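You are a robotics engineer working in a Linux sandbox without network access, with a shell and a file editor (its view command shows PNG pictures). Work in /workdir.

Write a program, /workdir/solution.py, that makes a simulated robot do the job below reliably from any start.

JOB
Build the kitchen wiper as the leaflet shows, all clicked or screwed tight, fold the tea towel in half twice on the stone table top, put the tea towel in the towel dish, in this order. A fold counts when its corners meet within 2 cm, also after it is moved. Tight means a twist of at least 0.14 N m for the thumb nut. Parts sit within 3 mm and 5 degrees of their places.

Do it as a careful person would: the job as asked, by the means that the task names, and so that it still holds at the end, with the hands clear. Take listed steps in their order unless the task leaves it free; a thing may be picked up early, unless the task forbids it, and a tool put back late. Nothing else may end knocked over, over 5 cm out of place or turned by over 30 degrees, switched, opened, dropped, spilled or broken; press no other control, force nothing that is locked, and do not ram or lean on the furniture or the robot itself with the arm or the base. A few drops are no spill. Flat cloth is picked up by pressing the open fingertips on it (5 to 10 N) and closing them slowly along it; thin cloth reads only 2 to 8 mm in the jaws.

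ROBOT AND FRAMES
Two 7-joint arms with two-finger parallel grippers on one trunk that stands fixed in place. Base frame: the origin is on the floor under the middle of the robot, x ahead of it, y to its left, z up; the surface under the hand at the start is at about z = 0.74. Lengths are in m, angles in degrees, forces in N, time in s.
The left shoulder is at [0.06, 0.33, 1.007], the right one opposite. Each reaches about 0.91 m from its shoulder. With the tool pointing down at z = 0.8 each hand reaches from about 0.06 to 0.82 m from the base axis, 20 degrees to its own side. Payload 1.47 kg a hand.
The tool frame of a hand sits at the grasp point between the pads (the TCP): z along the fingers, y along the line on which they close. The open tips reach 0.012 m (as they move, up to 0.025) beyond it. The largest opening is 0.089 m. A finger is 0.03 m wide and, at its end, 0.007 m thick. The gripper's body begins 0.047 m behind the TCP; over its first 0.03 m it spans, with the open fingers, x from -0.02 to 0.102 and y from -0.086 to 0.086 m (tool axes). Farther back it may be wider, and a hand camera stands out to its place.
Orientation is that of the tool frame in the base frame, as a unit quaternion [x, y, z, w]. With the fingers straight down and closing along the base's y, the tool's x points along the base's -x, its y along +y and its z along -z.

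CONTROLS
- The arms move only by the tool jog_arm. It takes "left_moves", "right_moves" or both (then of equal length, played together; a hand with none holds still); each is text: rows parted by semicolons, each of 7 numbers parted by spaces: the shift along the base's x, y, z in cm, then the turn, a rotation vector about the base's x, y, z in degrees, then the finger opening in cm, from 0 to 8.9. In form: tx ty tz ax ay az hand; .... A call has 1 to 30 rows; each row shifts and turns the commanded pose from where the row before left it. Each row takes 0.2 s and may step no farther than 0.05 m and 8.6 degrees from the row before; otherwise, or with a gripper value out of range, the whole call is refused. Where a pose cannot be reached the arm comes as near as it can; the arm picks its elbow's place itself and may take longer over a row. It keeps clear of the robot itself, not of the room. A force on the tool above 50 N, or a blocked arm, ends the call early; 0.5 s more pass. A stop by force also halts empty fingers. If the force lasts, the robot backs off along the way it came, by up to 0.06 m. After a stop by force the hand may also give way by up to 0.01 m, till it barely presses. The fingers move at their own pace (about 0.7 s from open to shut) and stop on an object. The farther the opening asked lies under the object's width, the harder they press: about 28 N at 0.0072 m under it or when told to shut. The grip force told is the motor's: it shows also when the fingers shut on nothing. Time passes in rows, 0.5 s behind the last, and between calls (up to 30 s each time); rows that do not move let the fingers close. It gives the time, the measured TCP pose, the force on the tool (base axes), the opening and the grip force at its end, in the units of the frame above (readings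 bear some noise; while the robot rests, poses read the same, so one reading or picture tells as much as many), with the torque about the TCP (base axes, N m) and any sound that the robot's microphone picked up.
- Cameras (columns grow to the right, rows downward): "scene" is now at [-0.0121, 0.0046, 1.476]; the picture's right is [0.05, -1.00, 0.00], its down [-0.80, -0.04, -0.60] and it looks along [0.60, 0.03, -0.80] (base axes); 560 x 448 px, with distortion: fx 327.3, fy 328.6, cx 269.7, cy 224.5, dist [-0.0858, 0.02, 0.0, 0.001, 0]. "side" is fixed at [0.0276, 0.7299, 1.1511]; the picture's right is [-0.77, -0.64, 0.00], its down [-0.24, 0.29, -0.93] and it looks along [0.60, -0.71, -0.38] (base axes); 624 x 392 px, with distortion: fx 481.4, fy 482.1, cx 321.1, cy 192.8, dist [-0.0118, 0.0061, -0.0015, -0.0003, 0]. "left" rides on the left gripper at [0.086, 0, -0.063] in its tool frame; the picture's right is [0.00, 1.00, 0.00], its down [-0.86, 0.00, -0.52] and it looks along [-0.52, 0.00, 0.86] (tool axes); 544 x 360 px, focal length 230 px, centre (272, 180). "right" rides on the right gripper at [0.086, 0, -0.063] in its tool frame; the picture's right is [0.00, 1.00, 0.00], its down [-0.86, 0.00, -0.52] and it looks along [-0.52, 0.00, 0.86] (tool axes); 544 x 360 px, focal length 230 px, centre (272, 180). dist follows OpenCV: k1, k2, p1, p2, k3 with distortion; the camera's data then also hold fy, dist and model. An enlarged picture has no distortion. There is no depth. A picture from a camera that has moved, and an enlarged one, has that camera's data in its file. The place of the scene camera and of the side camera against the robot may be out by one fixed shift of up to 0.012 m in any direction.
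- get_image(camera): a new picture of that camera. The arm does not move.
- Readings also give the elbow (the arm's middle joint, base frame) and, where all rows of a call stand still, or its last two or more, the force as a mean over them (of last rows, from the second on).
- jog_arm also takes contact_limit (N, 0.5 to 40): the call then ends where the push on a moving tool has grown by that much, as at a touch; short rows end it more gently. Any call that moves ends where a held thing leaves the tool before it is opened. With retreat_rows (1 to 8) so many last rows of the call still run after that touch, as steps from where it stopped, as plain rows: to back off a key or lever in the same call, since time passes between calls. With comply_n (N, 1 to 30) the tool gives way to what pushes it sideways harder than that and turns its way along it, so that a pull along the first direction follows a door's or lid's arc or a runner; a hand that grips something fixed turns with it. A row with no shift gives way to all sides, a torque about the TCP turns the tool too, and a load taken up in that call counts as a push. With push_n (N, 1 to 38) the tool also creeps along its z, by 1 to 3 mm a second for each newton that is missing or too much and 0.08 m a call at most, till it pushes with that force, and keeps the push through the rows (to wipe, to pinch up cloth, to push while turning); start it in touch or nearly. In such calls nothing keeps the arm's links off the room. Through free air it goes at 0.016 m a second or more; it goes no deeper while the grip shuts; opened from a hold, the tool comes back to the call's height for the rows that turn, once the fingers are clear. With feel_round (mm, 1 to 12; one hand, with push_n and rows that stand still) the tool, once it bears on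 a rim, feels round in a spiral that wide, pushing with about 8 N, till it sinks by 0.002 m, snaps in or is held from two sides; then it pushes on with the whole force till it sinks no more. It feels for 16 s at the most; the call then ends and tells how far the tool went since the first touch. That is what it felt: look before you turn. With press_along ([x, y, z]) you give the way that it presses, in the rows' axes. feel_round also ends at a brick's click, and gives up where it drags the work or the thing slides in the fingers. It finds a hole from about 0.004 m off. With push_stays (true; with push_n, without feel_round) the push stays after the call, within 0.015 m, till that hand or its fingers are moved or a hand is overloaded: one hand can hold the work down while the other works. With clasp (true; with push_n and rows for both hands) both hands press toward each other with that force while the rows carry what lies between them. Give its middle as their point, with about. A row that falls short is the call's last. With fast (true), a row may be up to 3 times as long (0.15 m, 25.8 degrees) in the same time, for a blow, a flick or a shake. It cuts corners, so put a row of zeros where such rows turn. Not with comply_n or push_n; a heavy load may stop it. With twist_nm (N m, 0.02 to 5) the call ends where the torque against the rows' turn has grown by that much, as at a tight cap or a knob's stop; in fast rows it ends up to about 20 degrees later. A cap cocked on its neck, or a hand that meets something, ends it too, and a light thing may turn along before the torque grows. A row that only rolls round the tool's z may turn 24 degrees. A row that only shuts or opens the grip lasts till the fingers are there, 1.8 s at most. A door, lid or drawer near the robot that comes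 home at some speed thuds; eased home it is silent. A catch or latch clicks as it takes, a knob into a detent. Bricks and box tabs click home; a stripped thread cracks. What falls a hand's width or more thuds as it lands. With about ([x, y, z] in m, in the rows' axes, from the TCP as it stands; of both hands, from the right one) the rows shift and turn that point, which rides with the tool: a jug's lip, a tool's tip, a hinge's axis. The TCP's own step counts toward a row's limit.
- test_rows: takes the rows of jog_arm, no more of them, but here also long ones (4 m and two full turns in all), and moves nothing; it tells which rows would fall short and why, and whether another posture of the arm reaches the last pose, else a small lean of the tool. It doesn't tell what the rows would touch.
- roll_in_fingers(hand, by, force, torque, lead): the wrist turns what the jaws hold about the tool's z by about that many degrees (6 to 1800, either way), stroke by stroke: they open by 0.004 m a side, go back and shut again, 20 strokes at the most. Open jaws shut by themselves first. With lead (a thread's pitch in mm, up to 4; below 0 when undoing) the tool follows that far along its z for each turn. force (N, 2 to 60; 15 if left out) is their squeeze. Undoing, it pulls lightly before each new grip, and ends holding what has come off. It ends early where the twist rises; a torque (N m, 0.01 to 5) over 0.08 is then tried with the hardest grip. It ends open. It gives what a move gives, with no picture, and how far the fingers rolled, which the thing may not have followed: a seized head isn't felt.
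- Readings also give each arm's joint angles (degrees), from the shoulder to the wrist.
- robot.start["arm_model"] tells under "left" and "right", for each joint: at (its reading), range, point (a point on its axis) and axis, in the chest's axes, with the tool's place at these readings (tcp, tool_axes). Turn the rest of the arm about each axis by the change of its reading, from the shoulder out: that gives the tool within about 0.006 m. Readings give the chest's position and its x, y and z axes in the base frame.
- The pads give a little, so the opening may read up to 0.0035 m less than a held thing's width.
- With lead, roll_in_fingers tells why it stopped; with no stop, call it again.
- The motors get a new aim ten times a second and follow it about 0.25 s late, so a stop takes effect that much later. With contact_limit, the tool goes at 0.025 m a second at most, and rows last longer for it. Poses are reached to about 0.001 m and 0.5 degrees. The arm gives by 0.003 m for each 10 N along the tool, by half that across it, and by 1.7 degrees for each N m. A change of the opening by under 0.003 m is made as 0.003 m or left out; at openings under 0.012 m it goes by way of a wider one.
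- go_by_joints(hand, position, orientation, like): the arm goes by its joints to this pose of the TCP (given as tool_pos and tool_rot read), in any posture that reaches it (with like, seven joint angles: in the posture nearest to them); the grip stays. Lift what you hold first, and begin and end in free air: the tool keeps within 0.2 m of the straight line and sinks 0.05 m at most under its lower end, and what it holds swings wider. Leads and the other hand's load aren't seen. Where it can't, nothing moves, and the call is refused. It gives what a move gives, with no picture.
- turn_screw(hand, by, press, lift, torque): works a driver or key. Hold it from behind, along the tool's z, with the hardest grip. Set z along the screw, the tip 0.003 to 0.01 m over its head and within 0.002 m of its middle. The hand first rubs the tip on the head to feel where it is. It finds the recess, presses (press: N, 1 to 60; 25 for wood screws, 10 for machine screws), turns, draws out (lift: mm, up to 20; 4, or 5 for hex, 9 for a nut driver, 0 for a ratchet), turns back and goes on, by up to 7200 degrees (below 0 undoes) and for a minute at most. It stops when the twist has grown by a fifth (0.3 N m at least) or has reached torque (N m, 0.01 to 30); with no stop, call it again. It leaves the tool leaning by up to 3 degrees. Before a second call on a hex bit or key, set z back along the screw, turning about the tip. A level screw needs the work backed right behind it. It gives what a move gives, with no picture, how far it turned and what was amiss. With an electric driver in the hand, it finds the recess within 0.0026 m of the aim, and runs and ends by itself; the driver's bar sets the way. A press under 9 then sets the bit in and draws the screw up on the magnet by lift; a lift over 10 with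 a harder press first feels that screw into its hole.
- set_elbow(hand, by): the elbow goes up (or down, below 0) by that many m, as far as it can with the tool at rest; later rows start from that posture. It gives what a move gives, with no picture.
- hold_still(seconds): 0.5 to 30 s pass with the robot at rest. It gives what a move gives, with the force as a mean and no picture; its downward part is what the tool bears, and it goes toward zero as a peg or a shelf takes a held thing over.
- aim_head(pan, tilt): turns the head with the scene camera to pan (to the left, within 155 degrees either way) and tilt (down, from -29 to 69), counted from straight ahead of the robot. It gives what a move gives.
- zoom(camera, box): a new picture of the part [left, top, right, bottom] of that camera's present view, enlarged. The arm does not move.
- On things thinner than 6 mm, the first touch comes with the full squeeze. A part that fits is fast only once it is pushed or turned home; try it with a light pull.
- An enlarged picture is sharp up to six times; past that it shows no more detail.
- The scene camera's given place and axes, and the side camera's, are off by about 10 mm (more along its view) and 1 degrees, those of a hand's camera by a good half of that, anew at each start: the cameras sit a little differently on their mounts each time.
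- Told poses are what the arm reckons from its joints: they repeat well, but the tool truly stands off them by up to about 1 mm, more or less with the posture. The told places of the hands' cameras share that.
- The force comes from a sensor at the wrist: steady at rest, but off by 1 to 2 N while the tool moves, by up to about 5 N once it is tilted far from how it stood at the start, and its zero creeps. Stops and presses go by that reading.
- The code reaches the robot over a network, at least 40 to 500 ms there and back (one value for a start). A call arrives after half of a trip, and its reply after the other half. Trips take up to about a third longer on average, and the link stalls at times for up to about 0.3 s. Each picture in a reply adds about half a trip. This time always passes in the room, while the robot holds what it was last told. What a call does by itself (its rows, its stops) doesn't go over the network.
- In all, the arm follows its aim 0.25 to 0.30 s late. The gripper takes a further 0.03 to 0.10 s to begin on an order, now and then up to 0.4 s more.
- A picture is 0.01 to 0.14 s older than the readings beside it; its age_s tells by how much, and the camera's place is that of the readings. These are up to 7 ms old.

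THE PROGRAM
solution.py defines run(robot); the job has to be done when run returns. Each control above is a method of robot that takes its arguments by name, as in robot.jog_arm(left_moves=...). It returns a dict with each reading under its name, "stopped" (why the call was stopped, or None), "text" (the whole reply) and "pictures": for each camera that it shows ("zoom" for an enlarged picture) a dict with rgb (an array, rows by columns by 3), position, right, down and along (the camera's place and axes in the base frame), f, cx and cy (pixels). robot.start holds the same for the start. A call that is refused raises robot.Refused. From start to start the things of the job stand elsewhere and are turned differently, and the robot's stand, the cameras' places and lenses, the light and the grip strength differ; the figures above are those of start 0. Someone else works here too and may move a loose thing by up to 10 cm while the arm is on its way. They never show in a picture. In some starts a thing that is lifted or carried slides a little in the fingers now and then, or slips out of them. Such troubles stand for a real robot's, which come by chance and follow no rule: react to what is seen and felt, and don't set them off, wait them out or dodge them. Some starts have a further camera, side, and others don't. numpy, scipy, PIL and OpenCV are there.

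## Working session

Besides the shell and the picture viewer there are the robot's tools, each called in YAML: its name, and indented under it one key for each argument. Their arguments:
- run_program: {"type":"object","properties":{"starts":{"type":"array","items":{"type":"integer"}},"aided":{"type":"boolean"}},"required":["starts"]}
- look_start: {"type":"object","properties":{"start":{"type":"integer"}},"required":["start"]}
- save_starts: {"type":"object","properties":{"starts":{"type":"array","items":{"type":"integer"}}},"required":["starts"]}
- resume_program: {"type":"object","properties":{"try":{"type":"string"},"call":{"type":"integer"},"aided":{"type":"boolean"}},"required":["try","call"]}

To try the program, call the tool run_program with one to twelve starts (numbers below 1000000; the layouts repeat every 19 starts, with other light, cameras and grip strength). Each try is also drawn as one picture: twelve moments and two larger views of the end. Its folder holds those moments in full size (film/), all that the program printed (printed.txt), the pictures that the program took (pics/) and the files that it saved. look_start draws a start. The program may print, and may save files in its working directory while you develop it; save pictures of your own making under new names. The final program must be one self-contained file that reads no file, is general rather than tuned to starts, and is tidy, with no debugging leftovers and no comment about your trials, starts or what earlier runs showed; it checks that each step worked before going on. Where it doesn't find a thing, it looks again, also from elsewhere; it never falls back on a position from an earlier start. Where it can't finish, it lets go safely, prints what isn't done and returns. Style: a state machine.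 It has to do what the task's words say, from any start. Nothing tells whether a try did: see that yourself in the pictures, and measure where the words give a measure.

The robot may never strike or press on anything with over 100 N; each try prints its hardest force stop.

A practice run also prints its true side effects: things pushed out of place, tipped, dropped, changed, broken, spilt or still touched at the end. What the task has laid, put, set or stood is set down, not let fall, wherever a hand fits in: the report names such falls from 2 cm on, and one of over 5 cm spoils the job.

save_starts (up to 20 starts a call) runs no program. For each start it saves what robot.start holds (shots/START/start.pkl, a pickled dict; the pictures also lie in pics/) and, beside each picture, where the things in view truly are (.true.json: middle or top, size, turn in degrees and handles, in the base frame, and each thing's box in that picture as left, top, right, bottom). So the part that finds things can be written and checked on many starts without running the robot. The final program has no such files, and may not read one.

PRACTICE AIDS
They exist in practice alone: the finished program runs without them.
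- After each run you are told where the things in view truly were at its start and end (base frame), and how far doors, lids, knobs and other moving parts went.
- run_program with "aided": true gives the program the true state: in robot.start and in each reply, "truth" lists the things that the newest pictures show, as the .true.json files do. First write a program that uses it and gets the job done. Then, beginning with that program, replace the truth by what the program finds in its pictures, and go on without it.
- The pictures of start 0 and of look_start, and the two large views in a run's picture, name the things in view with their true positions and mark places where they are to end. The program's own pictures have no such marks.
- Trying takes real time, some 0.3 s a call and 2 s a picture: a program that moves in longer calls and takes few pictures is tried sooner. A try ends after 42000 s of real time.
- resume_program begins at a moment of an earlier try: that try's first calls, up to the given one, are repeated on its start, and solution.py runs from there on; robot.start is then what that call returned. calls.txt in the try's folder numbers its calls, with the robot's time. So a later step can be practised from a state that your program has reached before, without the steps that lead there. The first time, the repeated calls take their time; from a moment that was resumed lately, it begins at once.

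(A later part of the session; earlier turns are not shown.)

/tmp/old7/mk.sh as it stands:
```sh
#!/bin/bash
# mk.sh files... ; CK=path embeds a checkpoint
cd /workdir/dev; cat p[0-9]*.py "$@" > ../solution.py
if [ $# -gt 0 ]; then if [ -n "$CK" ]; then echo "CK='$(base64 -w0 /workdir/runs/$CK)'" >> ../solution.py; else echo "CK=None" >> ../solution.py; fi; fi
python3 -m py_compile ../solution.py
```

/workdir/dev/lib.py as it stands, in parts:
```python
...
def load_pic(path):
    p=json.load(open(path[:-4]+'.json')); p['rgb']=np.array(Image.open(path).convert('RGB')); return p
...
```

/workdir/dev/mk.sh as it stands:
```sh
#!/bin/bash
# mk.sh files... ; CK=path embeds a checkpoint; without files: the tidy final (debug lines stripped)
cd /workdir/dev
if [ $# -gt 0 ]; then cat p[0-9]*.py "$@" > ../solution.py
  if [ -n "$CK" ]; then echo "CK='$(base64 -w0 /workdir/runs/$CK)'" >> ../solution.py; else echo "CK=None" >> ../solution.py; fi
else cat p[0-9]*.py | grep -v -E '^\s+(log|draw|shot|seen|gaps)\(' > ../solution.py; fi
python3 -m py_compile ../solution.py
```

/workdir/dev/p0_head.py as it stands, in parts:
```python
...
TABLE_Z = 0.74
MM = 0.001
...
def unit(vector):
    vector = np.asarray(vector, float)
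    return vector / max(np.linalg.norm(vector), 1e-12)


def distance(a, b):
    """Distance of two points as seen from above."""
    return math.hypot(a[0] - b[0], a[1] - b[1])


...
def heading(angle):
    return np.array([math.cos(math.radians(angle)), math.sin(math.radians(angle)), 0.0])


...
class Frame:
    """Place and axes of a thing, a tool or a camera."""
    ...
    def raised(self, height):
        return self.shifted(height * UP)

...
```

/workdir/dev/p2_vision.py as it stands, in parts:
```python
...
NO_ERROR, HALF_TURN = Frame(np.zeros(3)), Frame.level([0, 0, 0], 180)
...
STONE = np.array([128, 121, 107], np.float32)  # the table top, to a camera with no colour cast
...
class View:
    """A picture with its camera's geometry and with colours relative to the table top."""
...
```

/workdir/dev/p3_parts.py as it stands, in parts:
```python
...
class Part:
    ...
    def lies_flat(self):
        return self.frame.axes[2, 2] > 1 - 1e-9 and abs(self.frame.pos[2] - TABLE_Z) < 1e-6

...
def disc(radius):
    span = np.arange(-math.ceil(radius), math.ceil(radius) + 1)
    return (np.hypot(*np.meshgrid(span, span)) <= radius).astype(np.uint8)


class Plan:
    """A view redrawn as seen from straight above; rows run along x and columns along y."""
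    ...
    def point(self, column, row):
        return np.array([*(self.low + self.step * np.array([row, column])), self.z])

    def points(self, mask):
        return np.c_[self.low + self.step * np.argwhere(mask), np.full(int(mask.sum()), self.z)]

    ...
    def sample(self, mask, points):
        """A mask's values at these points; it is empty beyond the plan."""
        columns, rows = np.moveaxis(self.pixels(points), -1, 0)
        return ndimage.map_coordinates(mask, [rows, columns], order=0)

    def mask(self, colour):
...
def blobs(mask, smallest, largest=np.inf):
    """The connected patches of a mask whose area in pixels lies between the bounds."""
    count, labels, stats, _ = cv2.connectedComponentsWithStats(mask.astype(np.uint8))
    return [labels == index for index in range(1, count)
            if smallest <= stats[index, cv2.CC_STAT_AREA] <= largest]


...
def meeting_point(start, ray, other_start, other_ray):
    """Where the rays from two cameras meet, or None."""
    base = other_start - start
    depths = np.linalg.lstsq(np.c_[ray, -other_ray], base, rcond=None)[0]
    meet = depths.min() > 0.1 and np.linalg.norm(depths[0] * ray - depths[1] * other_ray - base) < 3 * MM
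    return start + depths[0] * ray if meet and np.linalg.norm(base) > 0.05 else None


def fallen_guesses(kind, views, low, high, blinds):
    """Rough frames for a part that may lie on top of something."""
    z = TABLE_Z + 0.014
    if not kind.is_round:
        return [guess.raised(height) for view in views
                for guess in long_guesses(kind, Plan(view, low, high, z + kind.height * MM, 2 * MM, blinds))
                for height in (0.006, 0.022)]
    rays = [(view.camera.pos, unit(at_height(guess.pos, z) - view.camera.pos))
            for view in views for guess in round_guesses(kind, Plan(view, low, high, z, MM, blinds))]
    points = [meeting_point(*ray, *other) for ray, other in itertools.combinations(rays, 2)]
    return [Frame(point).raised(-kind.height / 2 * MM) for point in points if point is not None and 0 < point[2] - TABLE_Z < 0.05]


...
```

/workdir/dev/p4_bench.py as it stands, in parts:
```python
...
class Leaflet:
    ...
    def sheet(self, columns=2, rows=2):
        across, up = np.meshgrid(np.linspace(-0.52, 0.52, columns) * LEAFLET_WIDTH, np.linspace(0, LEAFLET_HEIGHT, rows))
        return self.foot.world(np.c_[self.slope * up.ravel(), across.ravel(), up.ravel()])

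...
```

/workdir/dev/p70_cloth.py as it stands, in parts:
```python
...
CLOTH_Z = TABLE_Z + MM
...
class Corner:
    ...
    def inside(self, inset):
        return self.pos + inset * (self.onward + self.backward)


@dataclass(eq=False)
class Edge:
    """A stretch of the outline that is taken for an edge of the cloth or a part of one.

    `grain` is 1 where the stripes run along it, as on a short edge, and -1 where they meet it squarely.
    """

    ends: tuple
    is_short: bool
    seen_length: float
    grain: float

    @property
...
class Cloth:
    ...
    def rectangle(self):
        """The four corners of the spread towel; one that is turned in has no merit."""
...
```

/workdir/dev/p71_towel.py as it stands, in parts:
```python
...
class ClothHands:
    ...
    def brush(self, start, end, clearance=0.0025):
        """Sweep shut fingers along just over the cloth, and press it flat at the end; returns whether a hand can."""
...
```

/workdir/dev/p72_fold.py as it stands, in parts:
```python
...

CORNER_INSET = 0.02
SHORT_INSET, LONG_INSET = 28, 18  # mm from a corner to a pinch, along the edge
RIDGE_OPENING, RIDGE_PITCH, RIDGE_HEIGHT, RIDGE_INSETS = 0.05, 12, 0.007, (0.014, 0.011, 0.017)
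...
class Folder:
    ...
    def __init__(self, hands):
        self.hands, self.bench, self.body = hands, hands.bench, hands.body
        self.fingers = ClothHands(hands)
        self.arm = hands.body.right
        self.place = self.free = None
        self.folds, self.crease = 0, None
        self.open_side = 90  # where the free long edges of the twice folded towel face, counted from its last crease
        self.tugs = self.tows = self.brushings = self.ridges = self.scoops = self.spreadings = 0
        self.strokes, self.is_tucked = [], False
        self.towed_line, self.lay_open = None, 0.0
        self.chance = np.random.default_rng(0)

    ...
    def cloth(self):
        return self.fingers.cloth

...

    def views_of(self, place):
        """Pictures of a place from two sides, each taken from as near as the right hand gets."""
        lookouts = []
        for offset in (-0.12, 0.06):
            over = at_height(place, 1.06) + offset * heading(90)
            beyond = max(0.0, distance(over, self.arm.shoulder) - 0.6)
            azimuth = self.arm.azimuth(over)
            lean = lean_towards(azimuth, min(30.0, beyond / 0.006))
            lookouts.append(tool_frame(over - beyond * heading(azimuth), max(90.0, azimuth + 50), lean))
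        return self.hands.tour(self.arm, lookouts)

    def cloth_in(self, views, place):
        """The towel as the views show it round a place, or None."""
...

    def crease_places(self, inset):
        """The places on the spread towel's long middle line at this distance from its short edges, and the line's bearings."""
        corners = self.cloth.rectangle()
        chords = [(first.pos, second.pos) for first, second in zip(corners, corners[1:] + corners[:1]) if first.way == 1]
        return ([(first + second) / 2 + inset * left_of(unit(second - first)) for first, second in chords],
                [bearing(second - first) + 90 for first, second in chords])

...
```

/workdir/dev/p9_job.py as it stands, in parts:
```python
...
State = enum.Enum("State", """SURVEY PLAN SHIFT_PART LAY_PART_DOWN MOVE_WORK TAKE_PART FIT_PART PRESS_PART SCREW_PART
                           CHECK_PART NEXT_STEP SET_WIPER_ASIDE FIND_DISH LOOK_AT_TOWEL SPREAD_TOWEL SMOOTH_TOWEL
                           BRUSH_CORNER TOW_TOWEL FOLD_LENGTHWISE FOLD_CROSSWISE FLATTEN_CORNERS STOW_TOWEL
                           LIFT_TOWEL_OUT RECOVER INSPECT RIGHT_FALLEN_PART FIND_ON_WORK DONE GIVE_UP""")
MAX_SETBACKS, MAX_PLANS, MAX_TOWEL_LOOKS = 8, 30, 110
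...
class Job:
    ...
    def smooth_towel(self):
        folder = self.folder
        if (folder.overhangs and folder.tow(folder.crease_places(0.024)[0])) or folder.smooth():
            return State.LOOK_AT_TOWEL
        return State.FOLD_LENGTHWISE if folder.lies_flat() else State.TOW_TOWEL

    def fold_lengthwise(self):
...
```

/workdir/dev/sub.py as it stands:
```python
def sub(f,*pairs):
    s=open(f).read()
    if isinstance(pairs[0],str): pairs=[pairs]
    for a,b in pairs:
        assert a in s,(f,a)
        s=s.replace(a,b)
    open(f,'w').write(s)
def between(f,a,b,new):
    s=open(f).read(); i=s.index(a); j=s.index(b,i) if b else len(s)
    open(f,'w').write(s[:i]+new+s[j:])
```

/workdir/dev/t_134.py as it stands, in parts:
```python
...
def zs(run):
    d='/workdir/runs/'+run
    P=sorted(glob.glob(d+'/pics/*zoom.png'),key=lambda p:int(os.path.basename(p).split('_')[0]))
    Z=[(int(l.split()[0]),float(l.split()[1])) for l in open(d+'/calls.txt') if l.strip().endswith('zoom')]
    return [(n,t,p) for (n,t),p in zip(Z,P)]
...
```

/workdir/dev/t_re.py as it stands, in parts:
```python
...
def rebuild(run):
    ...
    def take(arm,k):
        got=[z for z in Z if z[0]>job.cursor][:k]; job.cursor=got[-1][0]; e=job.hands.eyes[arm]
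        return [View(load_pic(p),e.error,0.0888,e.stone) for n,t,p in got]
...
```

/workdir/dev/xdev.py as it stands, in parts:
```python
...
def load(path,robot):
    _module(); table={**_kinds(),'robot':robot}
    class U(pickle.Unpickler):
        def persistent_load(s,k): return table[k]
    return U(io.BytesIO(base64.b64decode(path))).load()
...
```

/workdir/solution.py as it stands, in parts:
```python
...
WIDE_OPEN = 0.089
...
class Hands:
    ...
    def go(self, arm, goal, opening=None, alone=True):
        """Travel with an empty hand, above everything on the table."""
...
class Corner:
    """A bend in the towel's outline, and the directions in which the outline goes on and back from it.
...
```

```bash
cd /workdir/dev; cat > t_cu2.py <<'EOF'
exec(open('/workdir/dev/lib.py').read())
D=sum((pickle.load(open(f,'rb')) for f in sorted(glob.glob('/tmp/cu?.pkl'))),[])
def tips(d):
    R=[]
    for col,seen,cam in zip(d['col'],d['seen'],d['cams']):
        pl=Plan.__new__(Plan); pl.step=MM/2; pl.z=CLOTH_Z; pl.low=d['pos'][:2]-0.025; pl.colour=col[70:170,70:170].astype(np.float32)/160; pl.seen=seen[70:170,70:170]
        m=cv2.morphologyEx((pl.mask('green')&pl.mask('dull')).astype(np.uint8),cv2.MORPH_OPEN,disc(1))
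        b=blobs(m,400)
        if b and pl.seen.all():
            P=pl.points(max(b,key=np.sum)); s=P@(d['on']+d['back']); R.append((cam,P[s<s.min()+0.002].mean(axis=0)))
    return R
rows=[]
for d in D:
    R=tips(d)
    if not R or not d['merit']: continue
    h=np.nan
    if len(R)==2:
        p=meeting_point(R[0][0],unit(R[0][1]-R[0][0]),R[1][0],unit(R[1][1]-R[1][0])); h=-99 if p is None else (p[2]-CLOTH_Z)*1000
    rows.append((d['name'],-1 if d['true'] is None else (d['true'][2]-.741)*1000,h,1000*max(distance(t,d['pos']) for c,t in R),d['merit'],d['nxt'][:6]))
A=np.array([r[1:5] for r in rows])
for lo,hi in ((-0.9,1),(1,3),(3,5),(5,7),(7,10),(10,13),(13,40)):
    s=(A[:,0]>=lo)&(A[:,0]<hi); print(lo,hi,s.sum(),np.nanpercentile(A[s,1],(0,5,25,50,75,95,100)).round(1),np.percentile(A[s,2],(0,5,50,95,100)).round(1))
for r in rows:
    if r[1]==-1 or r[1]>12: print(r[0],np.round(r[1:5],1))
EOF
python3 t_cu2.py
```

```text
-0.9 1 394 [-99.  -99.  -13.4  -3.    0.    4.3  19. ] [ 1.   2.   4.2 10.8 19.7]
1 3 88 [-14.8  -5.2  -1.6  -0.4   1.2   3.7   4.7] [1.5 1.8 3.2 8.3 9.5]
3 5 24 [ 1.1  1.4  2.3  2.9  4.4 14.2 17.4] [ 1.2  1.9  3.2  7.5 24.2]
5 7 27 [-2.1 -1.   0.8  2.6  3.7  6.1  7.7] [1.3 1.5 3.6 6.3 7.4]
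7 10 28 [-99.  -31.    3.1   5.3   7.    9.8  10. ] [0.7 1.  3.3 6.  9.3]
10 13 15 [3.9 4.1 4.8 6.2 6.9 7.8 8.1] [1.  1.5 3.5 9.  9. ]
13 40 11 [-99.  -58.2   6.4   8.1   9.8  15.3  15.4] [ 4.   4.   5.7  9.4 11.9]
075_start164:5 [14.   6.4  6.2  0.8]
075_start164:7 [13.   8.5  5.9  0.8]
075_start164:8 [13.   3.1  4.3  0.8]
075_start164:9 [14.   9.8  5.2  0.8]
075_start164:10 [13.   7.8  5.7  0.8]
075_start164:11 [14.   8.1  6.4  0.8]
075_start165:29 [15.   nan  4.5  0.8]
075_start166:18 [12.   nan  1.7  0.9]
075_start173:4 [12.   nan  3.   0.7]
079_start169:19 [18.  15.4  4.   0.9]
079_start169:20 [18.  15.1  4.   0.9]
079_start183:15 [16.   nan 11.9  0.1]
070_start93:32 [ 13.  -99.    7.    0.1]
072_start111:4 [12.   8.1  5.1  0.1]
072_start115:6 [12.   nan  7.8  0.6]
072_start115:7 [12.   nan  8.9  0.4]
080_start160:614 [-1.   nan  4.3  0.9]
080_start160:614 [-1.  -1.2  4.1  0.9]
080_start160:614 [-1.   1.6  4.7  0.9]
080_start160:614 [-1.   nan  2.5  0.9]
078_start145:734 [-1.   nan  3.   0.9]
078_start145:734 [-1.   2.3  3.9  0.9]
078_start145:734 [-1.  14.3  4.6  0.9]
078_start145:734 [-1.   nan  2.   0.7]
```

```bash
cd /workdir/dev; python3 - <<'EOF'
s=open('t_cu2.py').read()
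s=s.replace("""        m=cv2.morphologyEx((pl.mask('green')&pl.mask('dull')).astype(np.uint8),cv2.MORPH_OPEN,disc(1))
        b=blobs(m,400)""","""        b=[x for x in blobs(pl.mask('dull'),400) if pl.sample(x,[d['pos']+0.012*(d['on']+d['back'])])[0]]""")
open('t_cu2.py','w').write(s)
EOF
python3 t_cu2.py; sed -n 1,26p p70_cloth.py; sed -n 60,100p p70_cloth.py
```

```text
-0.9 1 394 [-99.   -2.6  -1.2  -0.1   0.8   2.3  13. ] [ 0.2  0.8  2.4  5.6 34.5]
1 3 88 [-3.1 -1.2  0.6  1.1  2.   2.9  3.4] [0.4 0.7 1.7 4.2 5.8]
3 5 23 [1.6 1.8 2.6 4.2 4.2 4.4 4.4] [0.6 0.8 2.3 4.  5.2]
5 7 27 [1.5 1.9 3.3 4.6 5.5 6.8 7.3] [0.8 0.9 2.6 4.4 6.1]
7 10 28 [4.3 4.6 6.  6.8 7.9 8.9 9. ] [0.5 0.9 3.7 5.5 5.7]
10 13 15 [6.5 6.8 7.5 7.9 8.6 9.3 9.3] [0.7 0.8 4.2 6.9 7. ]
13 40 11 [-99.  -55.2  10.8  11.5  12.9  16.4  16.6] [2.7 2.7 4.  7.2 8.5]
075_start164:5 [14.  10.8  2.9  0.8]
075_start164:7 [13.  10.5  2.7  0.8]
075_start164:8 [13.  11.5  3.6  0.8]
075_start164:9 [14.  12.9  4.   0.8]
075_start164:10 [13.  11.4  4.2  0.8]
075_start164:11 [14.  12.1  4.5  0.8]
075_start165:29 [15.   nan  3.6  0.8]
075_start166:18 [12.   nan  0.7  0.9]
075_start173:4 [12.   nan  0.8  0.7]
079_start169:19 [18.  16.   5.6  0.9]
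079_start169:20 [18.  16.6  6.   0.9]
079_start183:15 [16.   nan  8.5  0.1]
070_start93:32 [ 13.  -99.    2.7   0.1]
072_start111:4 [12.   9.3  6.6  0.1]
072_start115:6 [12.   nan  5.8  0.6]
072_start115:7 [12.   nan  6.9  0.4]
080_start160:614 [-1.   nan  3.1  0.9]
080_start160:614 [-1.  -1.   2.2  0.9]
080_start160:614 [-1.   1.2  3.8  0.9]
080_start160:614 [-1.   nan  1.   0.9]
078_start145:734 [-1.   nan  1.5  0.9]
078_start145:734 [-1.   1.7  1.9  0.9]
078_start145:734 [-1.  17.4  6.   0.9]
078_start145:734 [-1.   nan  0.7  0.7]


# ---------------------------------------------------------------- seeing the tea towel

TOWEL_WIDTH, TOWEL_LENGTH = 0.253, 0.358
CLOTH_Z = TABLE_Z + MM


def left_of(direction):
    return np.cross(UP, direction)


def fitted_line(points):
    """A point and the direction of the line along most of the points, and how far they stray from it."""
    x, y, *middle = cv2.fitLine((points[:, :2] / MM).astype(np.float32), cv2.DIST_HUBER, 0.7, 0.01, 0.01)[:, 0]
    point, direction = at_height(np.array(middle) * MM, CLOTH_Z), np.array([x, y, 0.0])
    direction *= np.sign(direction @ (points[-1] - points[0]))
    return point, direction, np.sqrt(np.mean(((points - point) @ left_of(direction)) ** 2))


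def crossing(point, direction, other_point, other_direction):
    normal = left_of(other_direction)
    return point + direction * ((other_point - point) @ normal) / (direction @ normal)


@dataclass(eq=False)

    @property
    def line(self):
        first, second = self.ends
        return bearing(second.pos - first.pos)

    @property
    def is_whole(self):
        first, second = self.ends
        return first.merit > 0 and second.merit > 0 and first.way != second.way

    @property
    def depth(self):
        """How far the towel hangs down from this stretch."""
        return math.hypot(TOWEL_WIDTH + TOWEL_LENGTH - self.length, max(0.0, self.length - self.seen_length))

    @property
    def merit(self):
        """It is best to hang the towel from a whole long edge, and easiest from its far side.

        Of the stretches at one real corner the short one is better: it brings out the whole long edge.
        """
        first, second = self.ends
        share, skew = self.seen_length / self.length, wrap(self.line - 90)
        if self.is_whole:
            worth = (0.4 + math.sqrt(first.merit) + math.sqrt(second.merit)) * (1.0 if self.is_short else 1.4)
        else:
            straightness = distance(first.pos, second.pos) / self.seen_length
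            worth = (0.4 + math.sqrt(max(first.merit, second.merit))) * (1.2 if self.is_short else 1.0) * straightness ** 2
        likeness = np.interp(self.grain if self.is_short else -self.grain, (0.3, 0.8), (0.45, 1.0))
        return worth * likeness * min(share, 1 / share) * (1 - (skew / 330) ** 2)


class Cloth:
    """The towel as seen from above: its outline, a point each mm and anticlockwise, and its free corners."""

    def __init__(self, plan, mask):
        self.plan, self.mask = plan, mask
        self.points = plan.points(mask)
        self.middle, self.area = self.points.mean(axis=0), len(self.points) * plan.step ** 2
        contour = cv2.findContours(mask.astype(np.uint8), cv2.RETR_EXTERNAL, cv2.CHAIN_APPROX_NONE)[0][0][:, 0]
```

```bash
cd /workdir/dev; cat > e.py <<'EOF'
from sub import *
sub('p70_cloth.py','''        return self.pos + inset * (self.onward + self.backward)
''','''        return self.pos + inset * (self.onward + self.backward)

    def curl(self, views, blinds):
        """How high the corner's tip stands, by its parallax in the views."""
        rays = []
        for view in views:
            plan = Plan(view, self.pos - 0.025, self.pos + 0.025, CLOTH_Z, MM / 2, blinds)
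            for patch in blobs(plan.mask("dull"), 400):
                if plan.seen.all() and plan.sample(patch, [self.inside(0.012)])[0]:
                    points = plan.points(patch)
                    depths = points @ (self.onward + self.backward)
                    tip = points[depths < depths.min() + 2 * MM].mean(axis=0)
                    rays.append((view.camera.pos, unit(tip - view.camera.pos)))
        return np.median([tip[2] - CLOTH_Z for tip in meeting_points(rays)] or [0.0])
''')
sub('p3_parts.py','''

def fallen_guesses(''','''

def meeting_points(rays):
    """Where any two of the rays meet; each is a start and a direction."""
    points = [meeting_point(*ray, *other) for ray, other in itertools.combinations(rays, 2)]
    return [point for point in points if point is not None]


def fallen_guesses(''')
sub('p3_parts.py','''    points = [meeting_point(*ray, *other) for ray, other in itertools.combinations(rays, 2)]
    return [Frame(point).raised(-kind.height / 2 * MM) for point in points if point is not None and 0 < point[2] - TABLE_Z < 0.05]
''','''    return [Frame(point).raised(-kind.height / 2 * MM) for point in meeting_points(rays) if 0 < point[2] - TABLE_Z < 0.05]
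''')
sub('p72_fold.py','CORNER_INSET = 0.02\n','CORNER_INSET, MAX_CURL = 0.02, 0.007\n')
sub('p72_fold.py','''        self.strokes, self.is_tucked = [], False
        self.towed_line, self.lay_open = None, 0.0''','''        self.strokes, self.is_tucked, self.may_curl = [], False, True
        self.towed_line, self.lay_open = None, 0.0''')
sub('p72_fold.py','''                self.strokes, self.is_tucked = [], False
''','''                self.strokes, self.is_tucked, self.may_curl = [], False, True
''')
sub('p72_fold.py','''    def views_of(self, place):
        """Pictures of a place from two sides, each taken from as near as the right hand gets."""
        lookouts = []
        for offset in (-0.12, 0.06):
''','''    def views_of(self, place, offsets=(-0.12, 0.06)):
        """Pictures of a place from so far to its left, each taken from as near as the right hand gets."""
        lookouts = []
        for offset in offsets:
''')
sub('p72_fold.py','''    def crease_places(self, inset):
''','''    def press_curls(self):
        """Brush down the corners that stand up, since a fold would turn them in; returns whether there are any."""
        views = self.views_of(self.place, (0.06, -0.11, -0.28))
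        log("  curls", [(corner.pos[:2], round(1000 * corner.curl(views, self.bench.blinds), 1)) for corner in self.cloth.rectangle()])
        curled = [corner for corner in self.cloth.rectangle() if corner.curl(views, self.bench.blinds) > MAX_CURL]
        self.may_curl = False
        for corner in curled:
            self.fingers.brush(corner.inside(0.04), corner.inside(0.004))
        return bool(curled)

    def crease_places(self, inset):
''')
sub('p9_job.py','''                           BRUSH_CORNER TOW_TOWEL FOLD_LENGTHWISE FOLD_CROSSWISE FLATTEN_CORNERS STOW_TOWEL
                           LIFT_TOWEL_OUT RECOVER''','''                           BRUSH_CORNER TOW_TOWEL PRESS_CURLS FOLD_LENGTHWISE FOLD_CROSSWISE FLATTEN_CORNERS
                           STOW_TOWEL LIFT_TOWEL_OUT RECOVER''')
sub('p9_job.py','''        return State.FOLD_LENGTHWISE if folder.lies_flat() else State.TOW_TOWEL
''','''        if not folder.lies_flat():
            return State.TOW_TOWEL
        return State.PRESS_CURLS if folder.may_curl else State.FOLD_LENGTHWISE

    def press_curls(self):
        return State.LOOK_AT_TOWEL if self.folder.press_curls() else State.FOLD_LENGTHWISE
''')
EOF
python3 e.py; cat > t_cu4.py <<'EOF'
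exec(open('/workdir/dev/t_re.py').read())
log=lambda *a:0
for run,n in (('078_start145',734),('080_start160',614)):
    job=rebuild(run); F=job.folder; job.cursor=n-1; V=job.take(job.body.right,6); c=F.cloth_in(V,np.array([0.55,V[0].camera.pos[1]+0.2,0.74]))
    t=time.time(); print([(k.pos[:2],round(1000*k.curl(V,job.bench.blinds),1)) for k in c.rectangle()],time.time()-t)
    # coverage with a third viewpoint
    W=[]
    for dy in (0.18,0.01,-0.16):
        for v in V[:3]:
            p=dict(v.picture); p['position']=np.array(p['position'])+[0,dy,0]; W.append(View(p,NO_ERROR,0.0888,STONE))
    mid=np.array([V[0].camera.pos[0],V[0].camera.pos[1]+0.086+0.12,CLOTH_Z])
    cov=[]
    for a in range(0,360,10):
        q=mid+0.22*heading(a); cov.append(len({v.camera.pos.round(3).tobytes() for v in W if Plan(v,q-0.025,q+0.025,CLOTH_Z,MM).seen.all()}))
    print(mid,cov)
EOF
python3 t_cu4.py
```

```text
[(array([ 0.7515, -0.1381]), np.float64(0.0)), (array([0.7578, 0.1113]), np.float64(1.9)), (array([0.4058, 0.1315]), np.float64(16.5)), (array([ 0.4002, -0.1201]), np.float64(0.0))] 0.054418325424194336
[ 0.5834 -0.0056  0.741 ] [2, 2, 2, 3, 3, 3, 3, 3, 3, 3, 3, 3, 3, 3, 3, 3, 2, 2, 2, 2, 2, 2, 2, 2, 2, 2, 2, 1, 2, 2, 2, 2, 2, 2, 2, 3]
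[(array([ 0.7594, -0.1213]), np.float64(0.0)), (array([0.7093, 0.1262]), np.float64(-0.6)), (array([0.3609, 0.0613]), np.float64(1.7)), (array([ 0.4118, -0.1868]), np.float64(0.0))] 0.07315516471862793
[ 0.5665 -0.0331  0.741 ] [2, 2, 2, 3, 3, 3, 3, 3, 3, 3, 3, 3, 3, 3, 3, 3, 2, 2, 2, 3, 2, 2, 2, 2, 2, 2, 1, 1, 1, 2, 2, 2, 2, 2, 2, 3]
```

```bash
cd /workdir/dev; python3 - <<'EOF'
from sub import *
sub('p72_fold.py','(0.06, -0.11, -0.28)','(0.02, -0.15, -0.32)')
EOF
cat > t_film.py <<'EOF'
exec(open('/workdir/dev/t_re.py').read())
log=lambda *a:0
ims=[]
for run in sys.argv[2:]:
    job=rebuild(run); F=job.folder; Z=zs(run); N=[n for n,t,p in Z]; last=0
    for i in range(len(N)-5):
        if Z[i][1]>600 and N[i+2]==N[i]+2 and N[i+5]==N[i+3]+2 and N[i+3]-N[i+2]<=3 and (i+7>=len(N) or N[i+7]!=N[i+6]+1):
            job.cursor=N[i]-1; V=job.take(job.body.right,6); m=np.array([0.55,0.0])
            pl=functools.reduce(Plan.take_in,[Plan(v,m-0.3,m+0.3,CLOTH_Z,0.0036) for v in V])
            im=np.ascontiguousarray(np.clip(pl.raw[::-1,::-1]**0.7*200,0,255).astype(np.uint8)); cv2.putText(im,'%d %.0f'%(N[i],Z[i][1]),(4,14),0,0.45,(200,0,0),1); ims.append(im)
sheet(ims,11,out=sys.argv[1])
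EOF
(timeout 500 python3 t_film.py /workdir/pics/m2.png 080_start155 &) ; timeout 500 python3 t_film.py /workdir/pics/m.png 080_start157
```

```text
(no output)
```

View /workdir/pics/m.png

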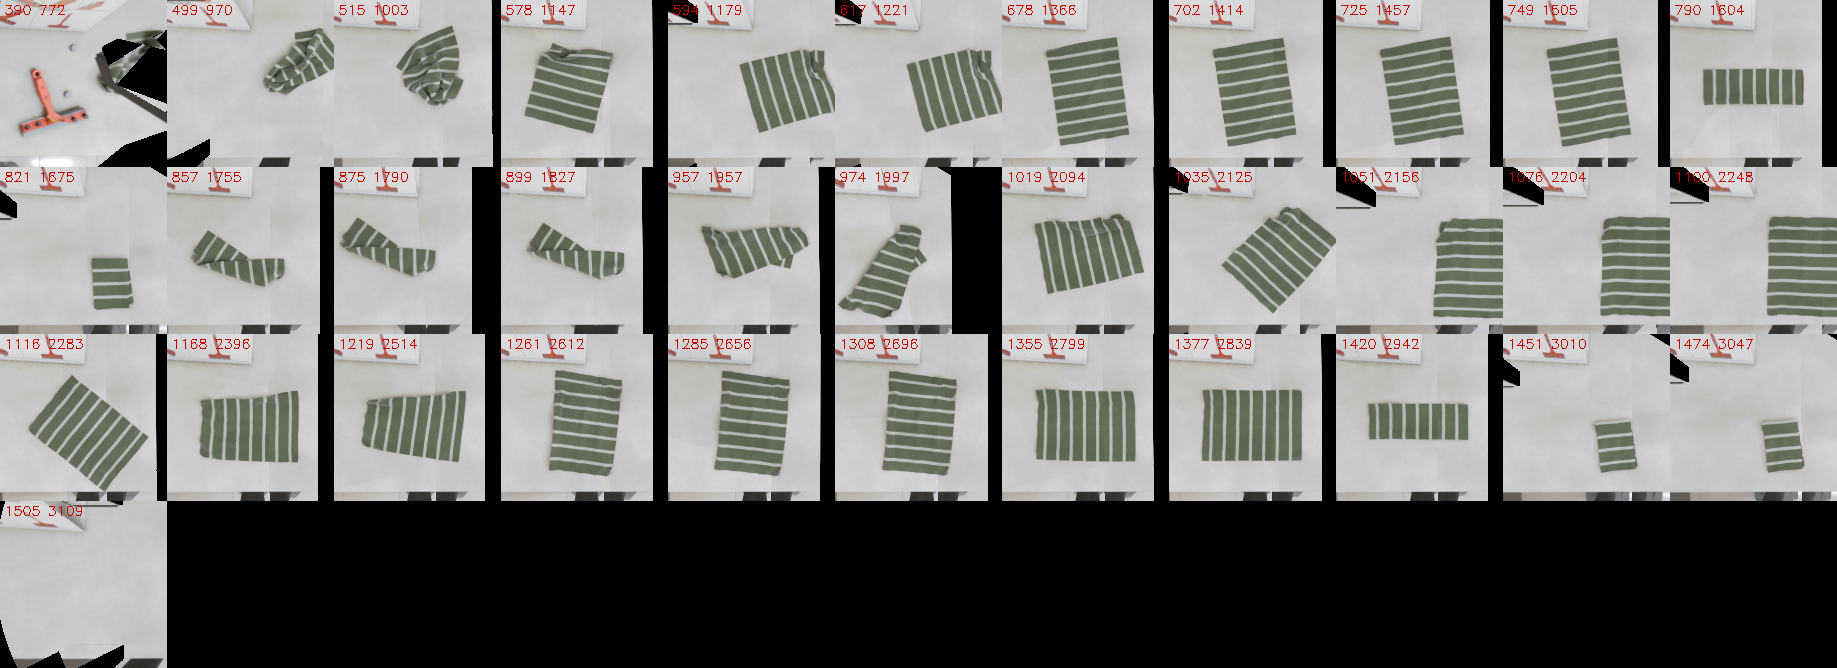

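View /workdir/pics/m2.png

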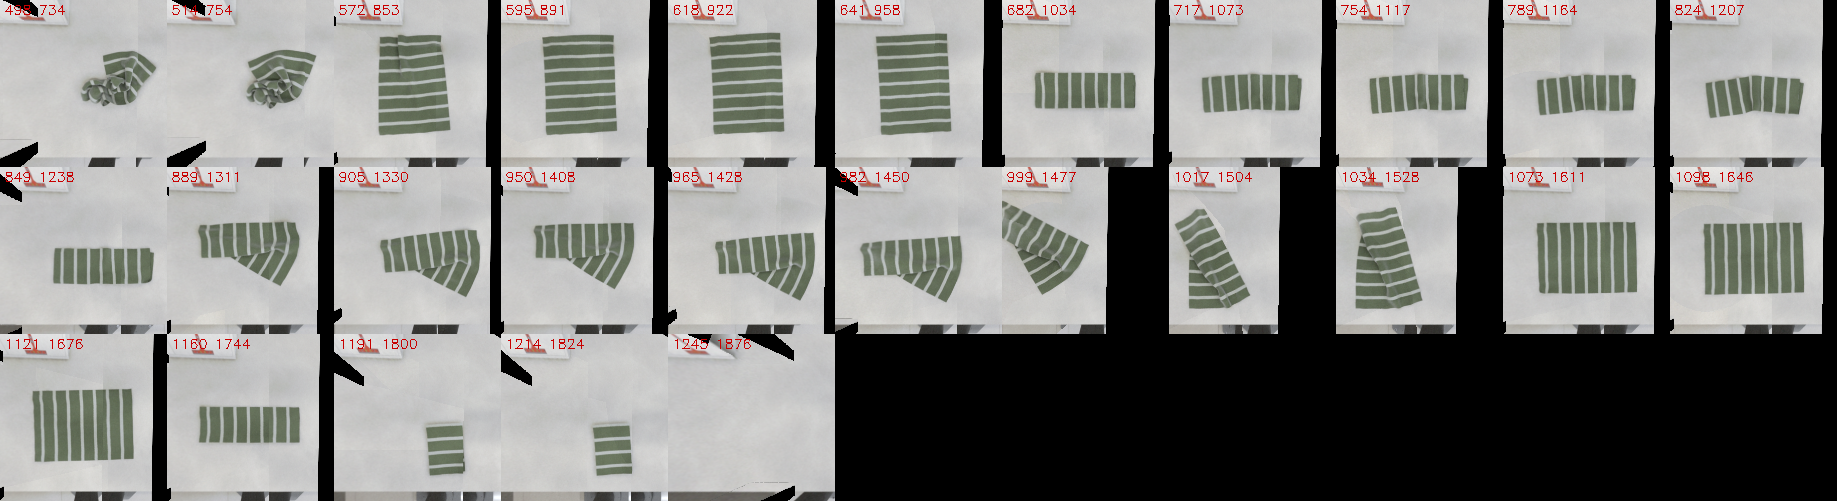

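```bash
cd /workdir/dev; cat > t_fake2.py <<'EOF'
exec(open('/workdir/dev/t_fake.py').read().split("R.fail=1; print")[0])
P=sorted(glob.glob('/workdir/runs/078_start145/pics/*zoom.png'))[:3]
def tour(arm,L):
    for l in L: job.hands.go(arm,l,WIDE_OPEN)
    return [View(load_pic(p),NO_ERROR,0.0888,STONE) for p in P]
job.hands.tour=tour; F.place=G.cloth.middle
print(job.press_curls(),F.may_curl)
Corner.curl=lambda *a:0.01
print(job.press_curls(),R.n)
EOF
timeout 300 python3 t_fake2.py | tail -4 | cut -c1-200; ./mk.sh; python3 t_unused.py; mkdir -p old16; cp p*.py ../solution.py old16/; grep -n "curl" ../solution.py
```

```text
  curls [(array([ 0.6133, -0.1967]), np.float64(0.0)), (array([0.675 , 0.1529]), np.float64(0.0)), (array([0.4268, 0.1967]), np.float64(0.0)), (array([ 0.365, -0.153]), np.float64(0.0))]
State.FOLD_LENGTHWISE False
  curls [(array([ 0.6133, -0.1967]), 10.0), (array([0.675 , 0.1529]), 10.0), (array([0.4268, 0.1967]), 10.0), (array([ 0.365, -0.153]), 10.0)]
State.LOOK_AT_TOWEL 32
attrs never read set()
undefined set()
long lines 0 132
2054:    def curl(self, views, blinds):
2782:        self.strokes, self.is_tucked, self.may_curl = [], False, True
2870:                self.strokes, self.is_tucked, self.may_curl = [], False, True
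3076:    def press_curls(self):
3079:        curled = [corner for corner in self.cloth.rectangle() if corner.curl(views, self.bench.blinds) > MAX_CURL]
3080:        self.may_curl = False
3081:        for corner in curled:
3083:        return bool(curled)
3177:        """Brush the free corners of the twice folded towel down, since they may curl up."""
3480:        return State.PRESS_CURLS if folder.may_curl else State.FOLD_LENGTHWISE
3482:    def press_curls(self):
3483:        return State.LOOK_AT_TOWEL if self.folder.press_curls() else State.FOLD_LENGTHWISE
```

```bash
cd /workdir; cmp solution.py dev/old16/solution.py && echo same; wc -l solution.py; ls | head -50
```

```text
same
3563 solution.py
__pycache__
dev
pics
runs
shots
solution.py
start0
```

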